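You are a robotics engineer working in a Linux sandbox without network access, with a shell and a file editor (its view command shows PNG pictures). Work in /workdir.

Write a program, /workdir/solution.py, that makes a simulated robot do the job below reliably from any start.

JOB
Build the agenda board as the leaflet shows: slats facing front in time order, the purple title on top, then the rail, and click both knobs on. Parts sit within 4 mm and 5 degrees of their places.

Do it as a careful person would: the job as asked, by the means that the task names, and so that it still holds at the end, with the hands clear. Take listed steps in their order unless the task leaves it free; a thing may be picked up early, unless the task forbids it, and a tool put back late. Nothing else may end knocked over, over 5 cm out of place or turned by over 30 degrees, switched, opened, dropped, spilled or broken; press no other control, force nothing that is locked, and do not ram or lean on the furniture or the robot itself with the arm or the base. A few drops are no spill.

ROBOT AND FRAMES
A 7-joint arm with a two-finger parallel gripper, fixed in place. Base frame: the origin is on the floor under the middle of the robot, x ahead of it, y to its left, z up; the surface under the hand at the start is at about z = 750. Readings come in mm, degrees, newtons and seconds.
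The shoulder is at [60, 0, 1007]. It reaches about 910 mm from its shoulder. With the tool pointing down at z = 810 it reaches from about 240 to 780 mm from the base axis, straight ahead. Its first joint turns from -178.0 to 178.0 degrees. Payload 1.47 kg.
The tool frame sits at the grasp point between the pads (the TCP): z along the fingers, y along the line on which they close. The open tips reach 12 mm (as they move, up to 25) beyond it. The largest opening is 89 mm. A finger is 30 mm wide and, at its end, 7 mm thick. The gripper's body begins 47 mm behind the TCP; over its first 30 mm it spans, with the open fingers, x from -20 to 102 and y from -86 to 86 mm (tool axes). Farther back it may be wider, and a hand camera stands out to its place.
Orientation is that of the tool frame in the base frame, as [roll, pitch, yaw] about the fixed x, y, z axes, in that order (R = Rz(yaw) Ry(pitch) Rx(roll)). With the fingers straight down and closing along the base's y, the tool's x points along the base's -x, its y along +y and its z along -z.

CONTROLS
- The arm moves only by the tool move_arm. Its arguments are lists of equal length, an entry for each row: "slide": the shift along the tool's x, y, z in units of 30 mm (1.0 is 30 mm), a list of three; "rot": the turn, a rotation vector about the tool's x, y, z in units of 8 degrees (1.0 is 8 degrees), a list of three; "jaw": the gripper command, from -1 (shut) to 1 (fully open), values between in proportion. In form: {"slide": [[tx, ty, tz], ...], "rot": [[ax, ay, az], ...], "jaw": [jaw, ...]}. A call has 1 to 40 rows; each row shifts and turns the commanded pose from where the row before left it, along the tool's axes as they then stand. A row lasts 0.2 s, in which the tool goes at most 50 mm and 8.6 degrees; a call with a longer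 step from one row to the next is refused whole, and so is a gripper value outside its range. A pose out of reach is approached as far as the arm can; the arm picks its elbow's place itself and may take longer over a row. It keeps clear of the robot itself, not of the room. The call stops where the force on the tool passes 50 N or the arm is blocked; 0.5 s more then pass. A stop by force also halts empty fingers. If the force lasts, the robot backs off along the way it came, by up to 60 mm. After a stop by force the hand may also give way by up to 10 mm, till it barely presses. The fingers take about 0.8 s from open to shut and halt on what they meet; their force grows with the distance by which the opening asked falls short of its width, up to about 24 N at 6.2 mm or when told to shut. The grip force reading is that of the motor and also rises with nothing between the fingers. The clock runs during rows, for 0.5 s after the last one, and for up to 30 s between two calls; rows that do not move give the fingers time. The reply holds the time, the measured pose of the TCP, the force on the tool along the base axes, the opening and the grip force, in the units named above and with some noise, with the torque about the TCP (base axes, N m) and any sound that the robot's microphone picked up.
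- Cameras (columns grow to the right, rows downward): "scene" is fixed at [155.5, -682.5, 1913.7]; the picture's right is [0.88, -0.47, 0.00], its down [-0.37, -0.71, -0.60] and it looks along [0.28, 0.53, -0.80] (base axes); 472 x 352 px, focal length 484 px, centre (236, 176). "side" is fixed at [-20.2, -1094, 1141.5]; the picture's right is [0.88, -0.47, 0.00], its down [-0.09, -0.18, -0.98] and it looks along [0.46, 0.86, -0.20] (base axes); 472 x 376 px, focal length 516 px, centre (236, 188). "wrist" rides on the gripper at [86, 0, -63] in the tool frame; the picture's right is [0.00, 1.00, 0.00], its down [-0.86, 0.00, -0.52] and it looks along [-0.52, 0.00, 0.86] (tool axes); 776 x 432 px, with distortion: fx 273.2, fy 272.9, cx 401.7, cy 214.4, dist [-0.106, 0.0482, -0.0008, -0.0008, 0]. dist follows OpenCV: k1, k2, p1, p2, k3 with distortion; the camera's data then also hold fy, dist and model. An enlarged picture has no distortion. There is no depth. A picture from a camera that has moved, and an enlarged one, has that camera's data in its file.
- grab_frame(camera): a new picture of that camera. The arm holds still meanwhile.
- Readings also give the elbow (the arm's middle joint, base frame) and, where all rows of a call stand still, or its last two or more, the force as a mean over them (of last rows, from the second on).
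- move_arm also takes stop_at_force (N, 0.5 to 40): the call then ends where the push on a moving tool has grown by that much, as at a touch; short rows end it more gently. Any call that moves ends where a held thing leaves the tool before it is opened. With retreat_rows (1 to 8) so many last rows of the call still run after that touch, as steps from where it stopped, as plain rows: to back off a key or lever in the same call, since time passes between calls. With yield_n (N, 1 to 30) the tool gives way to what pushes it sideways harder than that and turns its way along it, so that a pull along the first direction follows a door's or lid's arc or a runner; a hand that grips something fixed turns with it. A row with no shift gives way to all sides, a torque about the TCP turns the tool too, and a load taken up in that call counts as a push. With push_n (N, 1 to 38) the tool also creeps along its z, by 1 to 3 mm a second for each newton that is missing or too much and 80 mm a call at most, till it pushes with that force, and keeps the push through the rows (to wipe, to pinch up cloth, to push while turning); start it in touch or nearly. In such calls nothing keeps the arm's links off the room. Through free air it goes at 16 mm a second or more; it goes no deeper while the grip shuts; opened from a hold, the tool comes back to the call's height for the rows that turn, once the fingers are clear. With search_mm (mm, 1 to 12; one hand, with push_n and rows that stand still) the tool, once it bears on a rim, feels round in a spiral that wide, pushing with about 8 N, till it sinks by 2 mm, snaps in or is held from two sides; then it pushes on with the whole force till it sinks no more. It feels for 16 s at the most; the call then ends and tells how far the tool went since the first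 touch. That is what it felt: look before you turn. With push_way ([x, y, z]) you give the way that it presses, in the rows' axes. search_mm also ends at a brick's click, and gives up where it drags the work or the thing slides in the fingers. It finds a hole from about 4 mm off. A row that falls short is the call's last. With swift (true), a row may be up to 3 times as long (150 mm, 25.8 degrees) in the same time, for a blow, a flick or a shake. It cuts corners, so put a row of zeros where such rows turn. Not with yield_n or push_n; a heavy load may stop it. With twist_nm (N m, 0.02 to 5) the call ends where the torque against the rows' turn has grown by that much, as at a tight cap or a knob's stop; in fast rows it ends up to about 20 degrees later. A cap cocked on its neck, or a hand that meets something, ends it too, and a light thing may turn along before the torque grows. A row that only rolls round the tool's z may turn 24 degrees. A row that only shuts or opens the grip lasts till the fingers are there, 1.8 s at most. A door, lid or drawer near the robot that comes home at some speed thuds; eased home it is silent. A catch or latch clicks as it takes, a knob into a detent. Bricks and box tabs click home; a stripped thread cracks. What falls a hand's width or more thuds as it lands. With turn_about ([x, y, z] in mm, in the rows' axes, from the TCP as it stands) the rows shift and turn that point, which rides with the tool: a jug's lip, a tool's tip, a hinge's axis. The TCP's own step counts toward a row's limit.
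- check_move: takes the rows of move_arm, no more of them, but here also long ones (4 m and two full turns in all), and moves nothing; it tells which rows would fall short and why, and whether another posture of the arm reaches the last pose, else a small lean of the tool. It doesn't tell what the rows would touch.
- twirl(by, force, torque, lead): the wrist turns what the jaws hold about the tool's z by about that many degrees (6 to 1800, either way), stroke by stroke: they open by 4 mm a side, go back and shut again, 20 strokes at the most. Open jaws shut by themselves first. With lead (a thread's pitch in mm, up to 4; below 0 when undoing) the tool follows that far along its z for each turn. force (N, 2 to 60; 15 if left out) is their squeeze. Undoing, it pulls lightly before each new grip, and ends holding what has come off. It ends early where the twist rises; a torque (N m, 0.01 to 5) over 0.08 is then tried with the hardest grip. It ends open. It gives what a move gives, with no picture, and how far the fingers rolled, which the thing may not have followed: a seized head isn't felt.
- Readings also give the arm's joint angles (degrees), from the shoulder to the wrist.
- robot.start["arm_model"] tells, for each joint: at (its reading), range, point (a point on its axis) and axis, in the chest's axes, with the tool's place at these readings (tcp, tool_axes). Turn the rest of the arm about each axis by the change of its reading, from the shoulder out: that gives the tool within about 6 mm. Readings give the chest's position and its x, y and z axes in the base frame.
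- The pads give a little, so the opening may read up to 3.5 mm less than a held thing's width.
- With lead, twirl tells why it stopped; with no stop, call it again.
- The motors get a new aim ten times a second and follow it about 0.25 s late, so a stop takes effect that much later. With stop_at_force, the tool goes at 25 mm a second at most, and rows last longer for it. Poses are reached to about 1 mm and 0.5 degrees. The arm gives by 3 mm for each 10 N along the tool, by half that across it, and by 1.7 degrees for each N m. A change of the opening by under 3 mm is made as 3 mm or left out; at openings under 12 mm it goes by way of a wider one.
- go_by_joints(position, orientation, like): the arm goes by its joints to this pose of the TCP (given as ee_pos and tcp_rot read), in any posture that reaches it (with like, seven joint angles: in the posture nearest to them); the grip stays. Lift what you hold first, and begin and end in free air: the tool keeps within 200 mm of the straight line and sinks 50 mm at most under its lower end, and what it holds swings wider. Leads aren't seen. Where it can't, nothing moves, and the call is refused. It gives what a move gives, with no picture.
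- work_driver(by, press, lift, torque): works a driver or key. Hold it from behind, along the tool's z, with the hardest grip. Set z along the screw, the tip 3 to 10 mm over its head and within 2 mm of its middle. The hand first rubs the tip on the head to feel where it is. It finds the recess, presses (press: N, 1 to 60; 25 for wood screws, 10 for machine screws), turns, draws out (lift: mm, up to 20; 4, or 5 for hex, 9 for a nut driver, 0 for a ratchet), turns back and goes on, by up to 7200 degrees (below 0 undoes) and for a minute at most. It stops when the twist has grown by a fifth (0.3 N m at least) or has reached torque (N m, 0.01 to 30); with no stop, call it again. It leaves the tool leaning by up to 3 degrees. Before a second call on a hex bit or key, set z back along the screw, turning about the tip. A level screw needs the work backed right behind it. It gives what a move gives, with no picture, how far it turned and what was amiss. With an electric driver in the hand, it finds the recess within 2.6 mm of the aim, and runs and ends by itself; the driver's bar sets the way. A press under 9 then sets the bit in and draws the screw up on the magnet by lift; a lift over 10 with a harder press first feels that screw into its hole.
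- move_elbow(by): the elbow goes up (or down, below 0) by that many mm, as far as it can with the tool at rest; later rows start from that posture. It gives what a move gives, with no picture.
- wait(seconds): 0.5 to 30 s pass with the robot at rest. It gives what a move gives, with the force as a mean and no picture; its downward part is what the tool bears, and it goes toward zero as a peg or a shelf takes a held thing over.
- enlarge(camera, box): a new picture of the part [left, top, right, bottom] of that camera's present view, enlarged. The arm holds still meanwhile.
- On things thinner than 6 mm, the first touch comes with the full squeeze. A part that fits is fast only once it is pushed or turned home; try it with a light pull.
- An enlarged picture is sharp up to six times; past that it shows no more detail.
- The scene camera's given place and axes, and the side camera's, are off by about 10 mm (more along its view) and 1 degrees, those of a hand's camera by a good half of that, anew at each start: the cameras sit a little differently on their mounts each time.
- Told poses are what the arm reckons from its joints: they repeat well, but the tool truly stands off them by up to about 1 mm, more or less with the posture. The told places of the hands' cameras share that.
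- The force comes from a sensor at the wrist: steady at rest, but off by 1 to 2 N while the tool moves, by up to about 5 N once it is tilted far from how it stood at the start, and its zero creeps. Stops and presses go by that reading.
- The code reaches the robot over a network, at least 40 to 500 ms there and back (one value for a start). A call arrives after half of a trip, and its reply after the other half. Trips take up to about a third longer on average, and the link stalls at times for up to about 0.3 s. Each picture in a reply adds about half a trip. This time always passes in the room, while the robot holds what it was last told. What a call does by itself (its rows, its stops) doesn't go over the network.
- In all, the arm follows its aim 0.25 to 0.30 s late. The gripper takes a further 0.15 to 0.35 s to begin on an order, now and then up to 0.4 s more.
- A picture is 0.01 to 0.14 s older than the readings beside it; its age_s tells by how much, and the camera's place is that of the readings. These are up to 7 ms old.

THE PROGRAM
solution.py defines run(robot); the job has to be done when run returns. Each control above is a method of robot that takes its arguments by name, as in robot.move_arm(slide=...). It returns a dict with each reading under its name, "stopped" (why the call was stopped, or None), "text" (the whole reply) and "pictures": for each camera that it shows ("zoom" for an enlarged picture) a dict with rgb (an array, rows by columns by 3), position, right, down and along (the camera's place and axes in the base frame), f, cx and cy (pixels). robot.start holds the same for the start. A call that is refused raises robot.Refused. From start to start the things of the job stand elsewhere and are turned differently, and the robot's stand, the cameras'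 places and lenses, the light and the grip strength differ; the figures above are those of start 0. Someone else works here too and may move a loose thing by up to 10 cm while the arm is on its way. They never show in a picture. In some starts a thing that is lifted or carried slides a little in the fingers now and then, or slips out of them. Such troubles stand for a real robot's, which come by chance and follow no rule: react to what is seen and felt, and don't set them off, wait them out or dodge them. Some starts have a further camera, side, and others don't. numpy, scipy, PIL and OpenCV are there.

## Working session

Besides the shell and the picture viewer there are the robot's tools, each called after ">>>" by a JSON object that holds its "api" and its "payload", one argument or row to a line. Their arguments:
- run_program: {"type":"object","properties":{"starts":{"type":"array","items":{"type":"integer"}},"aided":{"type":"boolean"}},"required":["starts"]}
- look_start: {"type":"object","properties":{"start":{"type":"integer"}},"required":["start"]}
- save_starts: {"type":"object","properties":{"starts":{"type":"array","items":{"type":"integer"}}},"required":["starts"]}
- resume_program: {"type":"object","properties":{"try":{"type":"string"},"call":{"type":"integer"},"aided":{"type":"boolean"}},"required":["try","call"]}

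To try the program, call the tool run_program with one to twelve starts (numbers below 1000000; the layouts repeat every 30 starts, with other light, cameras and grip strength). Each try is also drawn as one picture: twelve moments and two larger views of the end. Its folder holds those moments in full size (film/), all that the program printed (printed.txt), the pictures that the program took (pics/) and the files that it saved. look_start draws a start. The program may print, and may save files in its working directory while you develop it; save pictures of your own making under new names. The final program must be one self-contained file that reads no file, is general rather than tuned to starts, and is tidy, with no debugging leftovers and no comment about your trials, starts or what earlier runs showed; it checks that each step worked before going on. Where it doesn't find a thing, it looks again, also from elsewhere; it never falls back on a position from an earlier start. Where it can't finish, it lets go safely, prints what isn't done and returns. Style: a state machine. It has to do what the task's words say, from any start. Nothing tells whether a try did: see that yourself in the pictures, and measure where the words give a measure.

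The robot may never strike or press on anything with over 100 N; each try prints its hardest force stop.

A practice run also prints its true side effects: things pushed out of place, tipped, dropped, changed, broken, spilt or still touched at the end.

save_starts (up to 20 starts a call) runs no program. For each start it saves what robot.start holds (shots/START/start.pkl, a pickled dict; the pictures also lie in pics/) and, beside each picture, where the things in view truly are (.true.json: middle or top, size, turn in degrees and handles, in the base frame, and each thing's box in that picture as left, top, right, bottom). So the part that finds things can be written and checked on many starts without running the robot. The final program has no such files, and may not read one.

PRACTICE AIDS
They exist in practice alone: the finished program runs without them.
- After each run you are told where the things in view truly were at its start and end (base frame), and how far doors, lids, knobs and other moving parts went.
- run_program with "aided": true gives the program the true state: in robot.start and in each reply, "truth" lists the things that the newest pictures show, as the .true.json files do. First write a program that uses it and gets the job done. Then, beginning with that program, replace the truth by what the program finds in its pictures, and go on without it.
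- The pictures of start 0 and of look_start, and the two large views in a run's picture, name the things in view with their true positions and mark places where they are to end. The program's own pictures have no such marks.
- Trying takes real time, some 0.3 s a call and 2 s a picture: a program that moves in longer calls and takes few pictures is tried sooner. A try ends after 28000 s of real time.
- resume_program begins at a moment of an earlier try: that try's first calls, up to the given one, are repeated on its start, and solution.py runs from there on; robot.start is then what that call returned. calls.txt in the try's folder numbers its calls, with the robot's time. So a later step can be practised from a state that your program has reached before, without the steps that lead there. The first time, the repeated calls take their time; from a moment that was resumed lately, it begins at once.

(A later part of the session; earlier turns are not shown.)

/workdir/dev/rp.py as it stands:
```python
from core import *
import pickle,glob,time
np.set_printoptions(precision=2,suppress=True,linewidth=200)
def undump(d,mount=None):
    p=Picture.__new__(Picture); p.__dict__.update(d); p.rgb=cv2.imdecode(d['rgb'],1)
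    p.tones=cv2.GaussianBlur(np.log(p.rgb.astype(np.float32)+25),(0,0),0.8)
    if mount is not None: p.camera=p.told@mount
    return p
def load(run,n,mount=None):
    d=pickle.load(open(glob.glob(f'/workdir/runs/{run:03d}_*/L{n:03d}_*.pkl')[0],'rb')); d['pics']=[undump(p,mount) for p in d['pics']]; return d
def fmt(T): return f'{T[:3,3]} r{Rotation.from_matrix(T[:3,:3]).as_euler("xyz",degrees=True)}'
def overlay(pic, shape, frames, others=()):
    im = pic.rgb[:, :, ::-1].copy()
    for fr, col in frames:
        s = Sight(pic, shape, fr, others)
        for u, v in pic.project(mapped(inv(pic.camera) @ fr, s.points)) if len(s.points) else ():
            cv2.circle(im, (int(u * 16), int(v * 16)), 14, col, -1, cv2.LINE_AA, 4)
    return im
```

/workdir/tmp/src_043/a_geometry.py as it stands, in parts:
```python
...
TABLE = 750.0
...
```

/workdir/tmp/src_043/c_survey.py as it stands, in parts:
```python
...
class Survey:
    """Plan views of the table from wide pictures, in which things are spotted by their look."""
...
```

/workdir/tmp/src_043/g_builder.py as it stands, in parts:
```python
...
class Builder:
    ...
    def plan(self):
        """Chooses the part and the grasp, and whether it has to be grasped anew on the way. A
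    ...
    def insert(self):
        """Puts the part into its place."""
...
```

View /workdir/runs/044_start173/film.png

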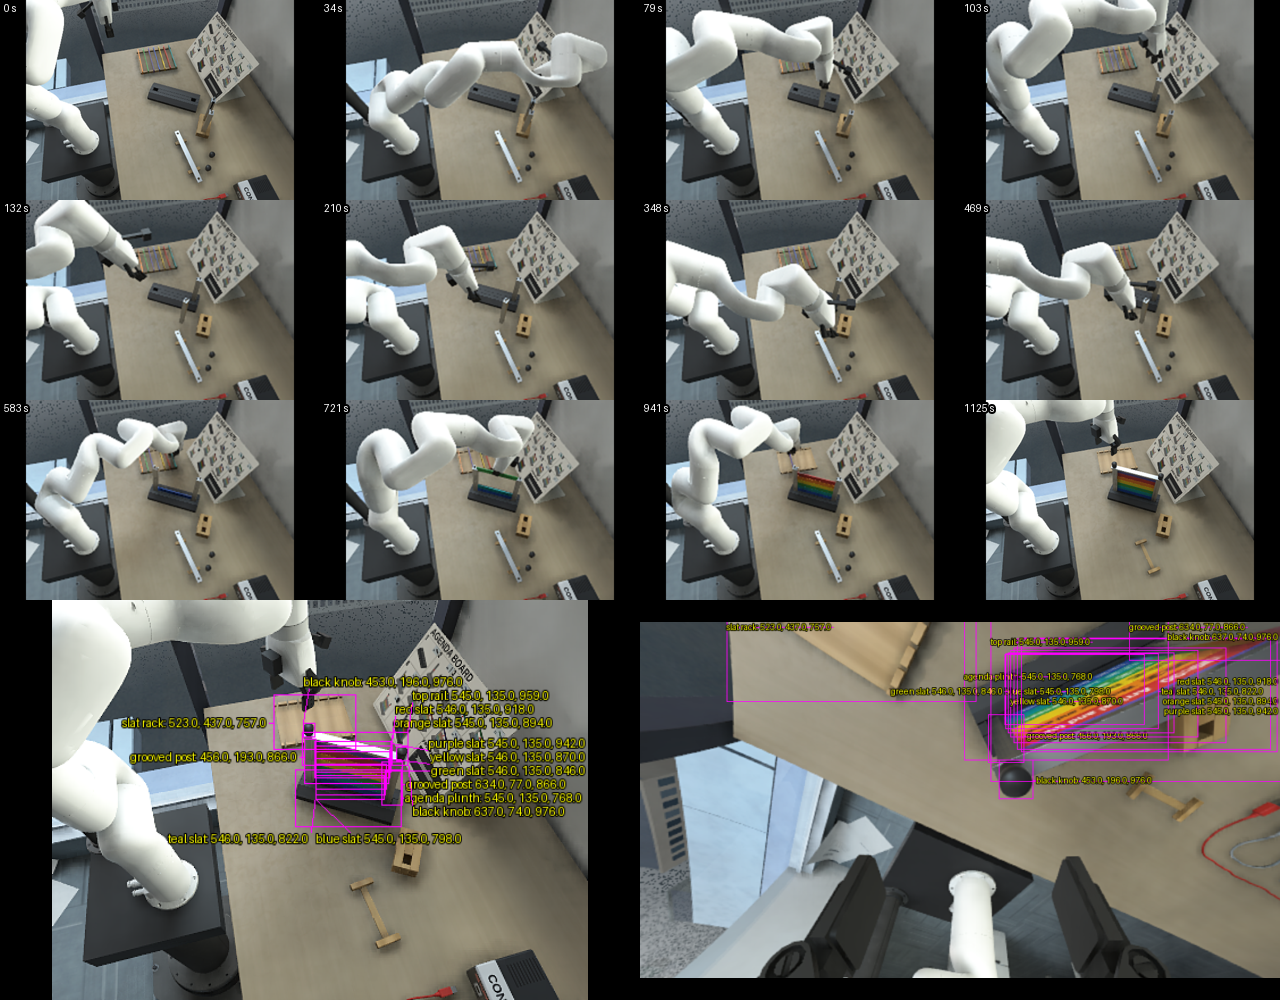

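```bash
cd /workdir/dev; awk '/TROUBLE CARRY/{f=1} /== CARRY post/{if(f)exit} f' ../runs/044_start173/log.txt | grep -v '#' | grep 'spot metal\|POST sup 0\.[6-9]\|==' | cut -c1-170 | head -40; cd /workdir; python3 - <<'EOF'
import sys; sys.path.insert(0,'dev')
from rp import *
pics=[undump(p) for p in pickle.load(open('runs/044_start173/survey2.pkl','rb'))]
s=Survey(pics)
top=np.hstack([cv2.resize(p.rgb[:,:,::-1],(504,281)) for p in pics[:3]])
a,k=s.plan('metal',TABLE+198)
pl=[np.uint8(np.dstack([a*255,a*255,k*90+a*165])[::-1,::-1])]
for z in (100,150):
    a,k=s.plan('metal',TABLE+z); pl.append(np.uint8(np.dstack([a*255,a*255,k*90+a*165])[::-1,::-1]))
cv2.imwrite('tmp/a.png',np.vstack([top,np.hstack([cv2.resize(p,(504,265)) for p in pl])]))
EOF
```

```text
== RECOVER post call 53 real 174
== SURVEY post call 55 real 176
  spot metal (463,-49,0) (472,-118,0) (466,-73,0) (622,209,0) (637,86,0) 0.3s
  spot metal (507,-162,97) (514,-246,95) (497,-82,97) (425,176,57) (532,-5,158) 2.3s
  spot metal (509,-188,97) (499,-85,95) (521,-290,97) (522,431,88) (627,430,88) 2.6s
== FIND post call 62 real 206
  L151_POST sup 0.61 d [0.36 0.01 0.03] r [ 0. -0.  0.] at [ 519.06 -265.34  769.98] r[  90.4    10.32 -173.85] 0.3s
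  L156_POST sup 0.62 d [ 0.03  0.   -0.  ] r [ 0. -0. -0.] at [493.44 -68.54 766.43] r[90.1  10.76  6.03] 0.6s
  L171_POST sup 0.60 d [-0.43 -0.    0.  ] r [ 0. -0.  0.] at [498.08 -68.36 768.64] r[ -89.69   10.45 -173.85] 0.5s
  L199_POST sup 0.62 d [ 0.72 -0.01  0.02] r [0. 0. 0.] at [ 499.07 -116.94  765.12] r[89.8  10.55  5.97] 0.2s
  L211_POST sup 0.64 d [-0.73  0.    0.03] r [ 0. -0.  0.] at [ 519.78 -313.83  765.78] r[-90.15  10.51   5.97] 0.3s
== RECOVER post call 114 real 642
== SURVEY post call 114 real 642
  spot metal (541,-19,0) (457,-178,0) (469,-289,0) (460,-202,0) (463,-229,0) 0.4s
  spot metal (508,-165,97) (497,-85,97) (522,-299,95) (427,185,54) (637,122,143) 2.4s
  spot metal (512,-188,97) (499,-87,97) (519,-291,95) (746,341,92) (522,428,88) 3.1s
== FIND post call 123 real 674
  L464_POST sup 0.73 d [0.37 4.77 1.77] r [ 0.    0.   -6.19] at [541.19 -15.82 750.24] r[ 0.    0.   43.33] 0.5s
  L465_POST sup 0.75 d [ 0.24 -0.03  0.01] r [0. 0. 0.] at [541.39 -15.68 750.25] r[ 0.    0.   43.33] 0.1s
  L466_POST sup 0.79 d [-0.09  0.06  0.1 ] r [0. 0. 0.] at [541.09 -15.84 750.34] r[ 0.    0.   43.33] 0.1s
== PLAN post call 131 real 709
== PICK post call 132 real 714
  L475_POST sup 0.91 d [ 0.45 -0.73 -0.58] r [-0.   -0.02 -1.04] at [542.05 -16.02 749.66] r[-0.   -0.02 42.29] 0.3s
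== GAUGE post call 138 real 722
  L476_POST sup 0.85 d [-0.25  1.04  0.36] r [0.33 0.01 0.1 ] at [541.57 -16.25 788.21] r[ 0.26 -0.03 42.23] 0.7s
```

View /workdir/tmp/a.png

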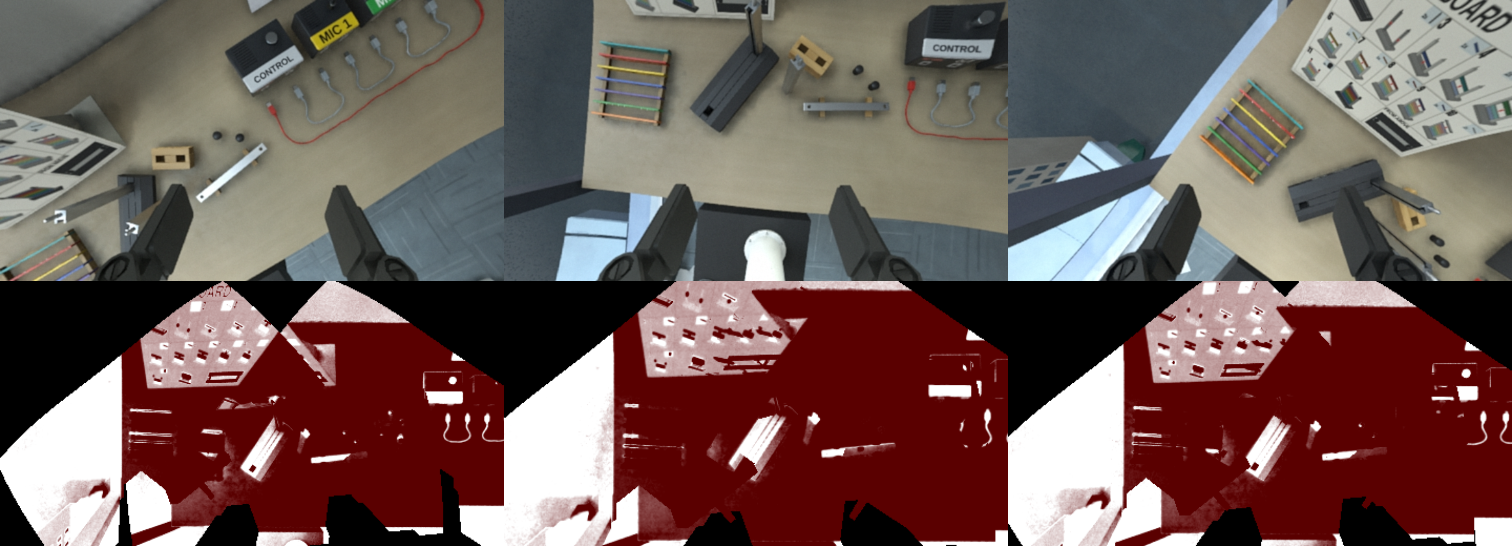

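```bash
cd /workdir/dev; awk '/TROUBLE GAUGE/{f=1} /== FIND green/{if(f)exit} f' ../runs/044_start175/log.txt | sed 's/ j\[.*\] e\[[^]]*\]//' | grep -v 'enlarge\|route\|spot [^t]\|contrast\|print' | awk '/^==/{st=$2} !(st=="FIND" && /SLAT sup 0\.[0-6]/) && !(st=="FIND" && /#/) && !(st=="SURVEY" && /#/)' | cut -c1-180 | head -130
```

```text
!! TROUBLE GAUGE the teal slipped out
== RECOVER teal call 114 real 268
   #115 224.0 move1  [691.8, 430.4, 824.1] [171.6, -19.9, 95.6] F[0.1, -0.2, -0.4] w19.8  
   #116 225.1 move2  [692.2, 430.5, 852.1] [171.5, -19.9, 95.6] F[-0.1, 0.0, -0.7] w19.8  
== SURVEY teal call 116 real 269
  spot teal (701,431,95) (708,350,95) (695,512,95) (714,270,95) (684,593,97) 2.7s
  spot teal (699,428,95) (700,344,92) (692,509,95) (700,264,89) (696,590,86) 3.2s
== FIND teal call 125 real 307
  L042_SLAT sup 0.82 d [ 0.69 -1.96  0.06] r [-0.57  0.01  0.71] at [524.91 413.29 756.06] r[ -0.57   0.01 -87.62] 1.0s
  L043_SLAT sup 1.00 d [-4.51  1.65 -0.16] r [-0.28 -0.07  1.08] at [627.47 418.47 755.84] r[ -0.28  -0.07 -87.25] 1.2s
  L045_SLAT sup 0.82 d [-2.13 -0.3  -0.02] r [ 0.09 -0.08  1.06] at [661.57 420.09 755.98] r[  0.09  -0.08 -87.27] 0.7s
  L046_SLAT sup 0.97 d [-0.23 -0.34 -0.19] r [-0.13 -0.02  1.12] at [559.58 415.22 755.81] r[ -0.13  -0.02 -87.21] 0.2s
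  L049_SLAT sup 1.00 d [ 0.    0.   -0.01] r [-0. -0.  0.] at [697.21 420.58 747.17] r[  7.96  -1.6  -87.09] 0.0s
  L053_SLAT sup 0.75 d [ 0.09  0.07 -0.  ] r [-0.  0. -0.] at [693.7  422.59 773.57] r[  0.14  -2.53 -86.97] 0.2s
  L057_SLAT sup 0.86 d [0.25 0.   0.  ] r [-0.  0.  0.] at [697.09 419.28 753.  ] r[  7.63  -7.79 -87.21] 0.7s
== PLAN teal call 129 real 340
   #130 grab_frame  (432, 776, 3) f273.2
  grasp [-8.    0.   -8.08] r[ -0.  35. 180.] lean 0.0 direct False
== PICK teal call 130 real 351
   #131 277.5 move1  [543.0, 390.6, 1035.8] [-179.7, -32.2, 38.7] F[-0.1, -0.1, -0.9] w17.6  
   #132 279.8 move7  [692.4, 431.8, 898.6] [-179.6, -32.6, 93.2] F[0.6, -0.4, -0.7] w17.6  
   #133 280.9 move2  [693.0, 432.7, 851.4] [-179.9, -32.8, 93.1] F[-0.1, -0.2, 0.0] w17.6  
  L067_SLAT sup 0.77 d [ 5.43  0.46 -0.07] r [-0.   -0.01 -0.13] at [694.26 418.33 797.47] r[-179.86   -2.53  -87.1 ] 0.2s
   #135 284.1 move10 4 [693.3, 426.9, 803.9] [-179.7, -32.7, 93.1] F[0.0, 0.0, -0.4] w17.6  
   #136 286.3 move1  [692.8, 427.7, 804.4] [180.0, -32.7, 92.8] F[2.0, -0.2, -0.5] w5.1  
   #137 289.6 move9 12 [693.0, 427.1, 847.4] [-179.8, -32.7, 93.0] F[-0.5, -0.1, -0.8] w4.8  
== GAUGE teal call 137 real 361
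  L068_SLAT sup 0.71 d [-1.48  0.65 -0.  ] r [-0.   -0.    0.26] at [693.94 416.23 840.53] r[179.88  -2.53 -87.1 ] 0.3s
  L069_SLAT sup 0.71 d [0.   0.7  2.56] r [-0.   -0.    0.25] at [693.9  417.6  837.91] r[179.89  -2.53 -87.09] 0.2s
  L070_SLAT sup 0.71 d [-2.3   0.89  0.  ] r [-0.01 -0.    0.25] at [693.88 416.26 840.14] r[179.92  -2.37 -87.14] 0.3s
== SET_DOWN teal call 138 real 363
   #139 291.7 move2  [692.5, 426.4, 895.9] [-179.6, -32.5, 92.9] F[0.1, 0.3, -2.3] w4.8  
   #140 297.1 move23  [493.6, 191.0, 1005.9] [90.3, 0.3, 6.9] F[-0.1, 1.0, -1.0] w4.8  
== GAUGE teal call 140 real 369
  L071_SLAT sup 0.71 d [0.13 0.06 0.  ] r [-0.    0.    0.03] at [ 480.7   188.89 1007.05] r[-90.13  -0.14 151.77] 0.2s
  L072_SLAT sup 0.71 d [-0.    0.07 -0.22] r [-0.    0.    0.03] at [ 480.69  189.15 1007.06] r[-90.13  -0.14 151.77] 0.1s
  L073_SLAT sup 0.71 d [-2.32  0.83  0.  ] r [-0.01  0.    0.15] at [ 480.6   188.14 1006.48] r[-89.97  -0.17 151.93] 0.2s
   #142 299.2 move4 4 [494.3, 189.7, 990.2] [90.3, 0.4, 6.9] F[-0.4, 0.6, -1.2] w4.8  
   #143 302.0 move9 5 [494.1, 189.8, 953.5] [89.6, -0.2, 6.8] F[-1.0, 0.6, 1.3] w5.8  stopped in row 9: the force on the tool changed by as much as was aske
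   #144 303.3 move1  [494.0, 189.9, 952.3] [90.2, 0.4, 7.3] F[-0.5, 0.2, -0.7] w17.9 thud 
   #145 305.1 move5  [488.1, 235.5, 952.2] [90.2, 0.4, 7.4] F[-0.1, 0.3, -1.1] w17.9  
   #146 306.4 move3  [488.7, 234.8, 997.4] [90.3, 0.4, 7.3] F[-0.6, 0.7, -1.0] w17.9  
== FIND teal call 146 real 376
   ?? text out of reach, approached as far as the arm can: row 1
  L074_PLINTH sup 1.00 d [ 0.22 -0.35 -0.47] r [ 0.02 -0.05  0.04] at [475.66 178.28 749.55] r[  0.02  -0.05 151.98] 0.5s
  L075_PLINTH sup 0.99 d [ 0.16  0.3  -0.63] r [-0.   -0.01 -0.03] at [475.42 177.68 749.39] r[ -0.    -0.01 151.91] 0.5s
  L077_SLAT sup 0.87 d [-5.93  1.59  0.08] r [1.16 0.03 1.29] at [627.68 419.93 756.08] r[  1.16   0.01 -87.03] 0.7s
  L078_SLAT sup 0.94 d [-8.6   0.08  0.08] r [1.   0.06 1.38] at [491.28 412.62 756.09] r[  1.     0.05 -86.95] 0.9s
  L079_SLAT sup 0.91 d [-4.44 -0.22 -0.17] r [ 2.18 -0.05  1.12] at [662.02 422.42 755.84] r[  2.18  -0.07 -87.21] 0.5s
  L080_SLAT sup 0.92 d [-1.81 -0.89  0.  ] r [0.57 0.02 1.26] at [559.13 416.79 756.  ] r[  0.57   0.01 -87.07] 0.7s
  L091_SLAT sup 0.89 d [ 0.52 -1.83  0.  ] r [-0.41 -0.    1.45] at [525.07 413.47 756.  ] r[ -0.41   0.   -86.88] 0.3s
  L092_SLAT sup 0.91 d [-5.18  1.12 -0.3 ] r [-0.35 -0.04  1.33] at [626.9  419.14 755.7 ] r[ -0.35  -0.04 -86.99] 0.8s
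  L094_SLAT sup 0.97 d [-2.85 -0.78 -0.04] r [ 0.21 -0.06  1.31] at [661.09 420.8  755.96] r[  0.21  -0.06 -87.02] 0.6s
  L095_SLAT sup 0.92 d [-0.55 -0.82 -0.26] r [-0.03 -0.03  1.51] at [559.11 415.52 755.74] r[ -0.03  -0.03 -86.82] 0.7s
  L107_SLAT sup 0.98 d [-5.34  0.92  0.03] r [-0.29 -0.01  1.35] at [626.72 419.3  756.03] r[ -0.29  -0.01 -86.97] 1.3s
  L109_SLAT sup 0.96 d [-3.22 -0.98  0.26] r [-0.13 -0.04  1.33] at [660.81 421.17 756.26] r[ -0.13  -0.04 -87.  ] 1.0s
  L110_SLAT sup 0.98 d [ 0.17 -1.07  0.11] r [-0.21  0.    1.37] at [558.84 414.8  756.11] r[ -0.21   0.01 -86.96] 0.2s
  L121_SLAT sup 0.94 d [ 0.79 -1.76  0.  ] r [-0.22 -0.    1.45] at [525.19 413.2  756.  ] r[ -0.22  -0.   -86.88] 0.2s
  L122_SLAT sup 0.85 d [-5.09  1.11 -0.44] r [-0.06 -0.04  1.29] at [626.97 419.04 755.56] r[ -0.06  -0.04 -87.03] 0.5s
  L124_SLAT sup 0.99 d [-2.78 -0.86 -0.33] r [ 0.23 -0.03  1.28] at [661.02 420.74 755.68] r[  0.23  -0.03 -87.05] 0.7s
  L125_SLAT sup 0.92 d [-0.16 -0.78 -0.01] r [ 0.27 -0.01  1.41] at [559.23 415.15 755.99] r[  0.27  -0.01 -86.91] 0.4s
  L136_PLINTH sup 0.99 d [ 0.01 -0.16 -0.42] r [ 0.02 -0.05  0.06] at [475.76 178.02 749.59] r[  0.02  -0.05 152.  ] 0.6s
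  L137_PLINTH sup 0.98 d [-0.11  0.08 -0.52] r [-0.01 -0.01 -0.05] at [475.76 177.74 749.49] r[ -0.01  -0.01 151.89] 0.1s
  L140_SLAT sup 0.93 d [-8.41  0.29  0.31] r [2.   0.03 1.33] at [491.71 412.43 756.32] r[  2.     0.01 -87.  ] 0.7s
  L141_SLAT sup 0.88 d [-4.14 -0.22 -0.09] r [ 2.09 -0.02  1.18] at [662.01 422.13 755.92] r[  2.09  -0.04 -87.15] 0.5s
  L142_SLAT sup 0.88 d [-1.84 -0.84 -0.03] r [ 0.37 -0.    1.25] at [559.13 416.83 755.97] r[  0.37  -0.   -87.08] 0.5s
  L153_SLAT sup 0.76 d [ 0.63 -2.52  0.01] r [-0.24 -0.    1.25] at [524.42 413.33 756.01] r[ -0.24   0.   -87.08] 0.1s
  L154_SLAT sup 0.99 d [-5.24  0.64 -0.78] r [-0.31 -0.03  1.33] at [626.44 419.18 755.22] r[ -0.31  -0.03 -87.  ] 0.3s
  L156_SLAT sup 0.96 d [-2.82 -1.26 -0.52] r [ 0.04 -0.04  1.32] at [660.58 420.76 755.48] r[  0.04  -0.04 -87.01] 0.4s
  L157_SLAT sup 0.97 d [-0.55 -1.28 -0.54] r [-0.18 -0.05  1.53] at [558.62 415.5  755.46] r[ -0.18  -0.05 -86.8 ] 0.2s
  L169_SLAT sup 0.98 d [-5.36  0.68 -0.04] r [-0.3  -0.03  1.38] at [626.48 419.31 755.96] r[ -0.3   -0.03 -86.95] 0.5s
  L171_SLAT sup 0.97 d [-3.15 -1.25  0.09] r [-0.11 -0.05  1.34] at [660.55 421.09 756.09] r[ -0.11  -0.05 -86.99] 0.4s
  L172_SLAT sup 0.99 d [ 0.19 -1.34  0.02] r [-0.34  0.    1.31] at [558.55 414.77 756.02] r[ -0.34   0.01 -87.02] 0.2s
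  L184_SLAT sup 0.89 d [-5.29  1.18 -0.68] r [-0.1  -0.06  1.35] at [627.02 419.25 755.32] r[ -0.1   -0.06 -86.98] 0.2s
  L186_SLAT sup 0.99 d [-2.89 -0.79 -0.44] r [ 0.04 -0.05  1.28] at [661.04 420.84 755.56] r[  0.04  -0.05 -87.05] 0.2s
  L187_SLAT sup 0.93 d [-0.44 -0.49 -0.2 ] r [ 0.04 -0.03  1.75] at [559.46 415.42 755.8 ] r[  0.04  -0.03 -86.58] 0.1s
!! TROUBLE FIND the teal was not found
== RECOVER teal call 184 real 585
== SURVEY teal call 184 real 585
   ?? text out of reach, approached as far as the arm can: row 1
  spot teal (450,85,138) (390,139,132) (500,20,126) (318,175,149) (372,51,72) 1.9s
  spot teal (454,81,138) (392,134,146) (521,18,149) (825,249,77) (842,351,89) 1.6s
== FIND teal call 193 real 612
  L198_PLINTH sup 1.00 d [ 0.14 -0.21 -0.64] r [ 0.03 -0.04  0.04] at [475.66 178.12 749.38] r[  0.03  -0.04 151.99] 0.1s
  L199_PLINTH sup 0.98 d [ 0.14  0.28 -0.79] r [-0.01 -0.   -0.04] at [475.46 177.69 749.23] r[ -0.01  -0.   151.9 ] 0.1s
  L200_SLAT sup 0.93 d [-0.73  2.96 -0.01] r [ 0.14  0.   -1.54] at [525.02 414.82 755.99] r[  0.14   0.   -87.  ] 0.2s
  L201_SLAT sup 0.87 d [-9.69  6.6   0.14] r [ 1.33  0.05 -1.51] at [627.83 419.93 756.14] r[  1.33   0.07 -86.98] 0.2s
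  L202_SLAT sup 0.96 d [-1.2   1.99  0.12] r [ 0.99  0.04 -1.49] at [491.3  412.62 756.12] r[  0.99   0.05 -86.95] 0.4s
  L203_SLAT sup 0.90 d [-3.07  4.74 -0.07] r [ 2.19 -0.01 -1.61] at [662.09 422.02 755.94] r[  2.19   0.02 -87.08] 0.2s
  L204_SLAT sup 0.91 d [1.51 2.18 0.02] r [0.52 0.02 1.27] at [559.2  416.48 756.02] r[  0.52   0.01 -87.06] 0.2s
  L217_SLAT sup 0.73 d [-0.44  0.44  0.  ] r [-0.04 -0.    0.42] at [522.49 414.32 756.  ] r[ -0.04   0.   -85.04] 0.2s
  L219_SLAT sup 0.87 d [-1.62  2.29 -0.01] r [ 0.24  0.01 -0.96] at [491.4  413.04 755.99] r[  0.24   0.02 -86.42] 0.2s
  L230_SLAT sup 0.71 d [  0.87   9.86 -23.61] r [26.99 -0.16  1.16] at [434.8   69.44 749.93] r[ 71.99  -0.42 138.59] 0.6s
  L231_SLAT sup 0.71 d [-0.    0.   -0.01] r [ 0.06  0.   -0.  ] at [434.8   69.43 749.94] r[ 72.05  -0.42 138.59] 0.6s
  L232_SLAT sup 0.80 d [-0.   -0.02 -0.02] r [-0. -0.  0.] at [434.81  69.44 749.92] r[ 72.05  -0.42 138.59] 0.1s
  L235_SLAT sup 0.70 d [-1.31  0.   -0.  ] r [-0.04 -0.02 -0.  ] at [434.57  69.38 753.65] r[ 91.01  -0.16 138.7 ] 0.8s
  L236_SLAT sup 0.75 d [ 0.1  -0.05 -0.12] r [-0. -0.  0.] at [434.53  69.48 753.53] r[ 91.01  -0.16 138.7 ] 0.1s
  L240_SLAT sup 0.79 d [ 0.1  -0.06 -0.15] r [-0.  0.  0.] at [434.45  69.4  753.57] r[ 92.56  -0.42 138.64] 0.1s
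== PLAN teal call 203 real 646
   #204 grab_frame  (432, 776, 3) f273.2
  grasp [  0.  -26.5  12. ] r[ 90.   0. 180.] lean 0.0 direct False
== PICK teal call 204 real 652
   #205 483.6 move1  [449.4, 142.9, 1071.5] [-179.8, -1.1, 20.1] F[0.6, 0.3, -0.7] w35.8  
   #206 487.1 move10  [435.1, 73.4, 812.3] [-162.2, 0.9, -41.5] F[0.4, -0.7, -0.3] w35.8  
   #207 488.4 move3  [435.2, 73.2, 812.3] [-162.2, 0.9, -41.5] F[0.5, -0.4, -0.2] w35.8  
  L242_SLAT sup 0.74 d [-0.07  1.7   0.27] r [0.   0.02 0.33] at [448.82  85.24 757.6 ] r[-107.95   -0.41  138.92] 0.1s
   #209 491.5 move8 4 [435.2, 71.3, 780.6] [-162.3, 0.9, -41.0] F[0.1, -0.1, 0.5] w35.8  stopped in row 8: the force on the tool changed by as much as was aske
   #210 492.7 move7 3 [434.9, 71.3, 780.6] [-162.3, 0.9, -41.0] F[-0.6, 0.1, 0.9] w35.8  stopped in row 3: the force on the tool changed by as much as was aske
   #211 493.7 move1  [434.9, 71.4, 781.3] [-162.3, 0.9, -41.0] F[0.3, 0.1, 0.2] w35.8  
   #212 495.2 move1  [434.9, 71.4, 781.3] [-162.2, 0.9, -41.0] F[0.3, 0.1, 0.1] w0.0  
!! TROUBLE PICK the fingers missed the teal
== RECOVER teal call 212 real 659
   #213 496.7 move1  [434.9, 71.4, 781.3] [-162.2, 0.9, -41.0] F[0.0, 0.1, 0.0] w35.8  
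   #214 497.9 move2  [435.4, 70.7, 812.8] [-162.2, 0.7, -41.1] F[0.9, -0.3, 0.0] w35.8  
== FIND teal call 214 real 659
  L250_SLAT sup 0.80 d [ 0.11 -0.03 -0.04] r [0. 0. 0.] at [450.78  88.48 757.07] r[-108.45   -0.31  138.95] 0.1s
  L258_SLAT sup 0.76 d [ 0.17  1.46 -0.15] r [-0. -0. -0.] at [433.53  72.67 752.39] r[ 70.31  -0.05 139.02] 0.1s
  L260_SLAT sup 0.74 d [ 1.48 -2.66  3.82] r [-1.95  0.26  0.46] at [435.16  71.88 752.73] r[ 88.05   0.27 139.04] 0.9s
  L261_SLAT sup 0.75 d [ 0.02 -0.05 -0.06] r [-0.7   0.05  0.  ] at [435.18  71.94 752.52] r[ 87.36   0.32 139.04] 1.0s
  L262_SLAT sup 0.76 d [-0.22 -0.07 -0.12] r [ 0. -0. -0.] at [435.39  71.84 752.4 ] r[ 87.36   0.32 139.04] 0.1s
  L263_SLAT sup 0.73 d [-0.94  0.06 -0.16] r [ 0. -0. -0.] at [435.85  71.28 752.37] r[ 87.36   0.32 139.04] 0.1s
  L265_SLAT sup 0.70 d [ 1.35 -1.79  1.38] r [-19.42  -0.28  -0.06] at [435.6   72.52 757.3 ] r[106.9   -0.35 139.03] 0.9s
== PLAN teal call 219 real 675
   #220 grab_frame  (432, 776, 3) f273.2
  grasp [-45.   -29.53  12.  ] r[-90.   0. -15.] lean 0.0 direct False
== PICK teal call 220 real 681
   #221 520.0 move1  [442.6, 139.4, 1068.7] [-179.8, -2.3, 20.0] F[0.8, -0.2, 0.1] w35.5  
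   #222 524.2 move17  [475.5, 51.4, 816.3] [177.5, -15.2, 139.7] F[0.1, -0.1, 0.1] w35.5  
  L268_SLAT sup 0.63 d [-0.05 -0.28 -0.26] r [-0.    0.    0.27] at [451.07  90.26 753.37] r[-92.64   0.32 139.31] 0.1s
   #224 527.0 move8 4 [475.4, 51.8, 781.4] [177.5, -15.2, 139.6] F[0.9, -0.6, 0.5] w35.5  
```

```bash
cd /workdir; ls; cat dev/build.sh; wc -l src/*.py; diff -r src tmp/src_043 && echo same
```

```text
dev
pics
runs
shots
solution.py
src
start0
tmp
#!/bin/bash
cd /workdir; cat src/*.py > dev/core.py
if [ "$1" = final ]; then cp dev/core.py solution.py; elif [ "$1" != core ]; then (cat dev/core.py dev/wrap.py; for f in "$@"; do cat dev/$f.py; done) > solution.py; fi
   284 src/a_geometry.py
   285 src/b_vision.py
   117 src/c_survey.py
   192 src/d_motion.py
   175 src/e_arm.py
   186 src/f_grasps.py
   934 src/g_builder.py
  2173 total
same
```

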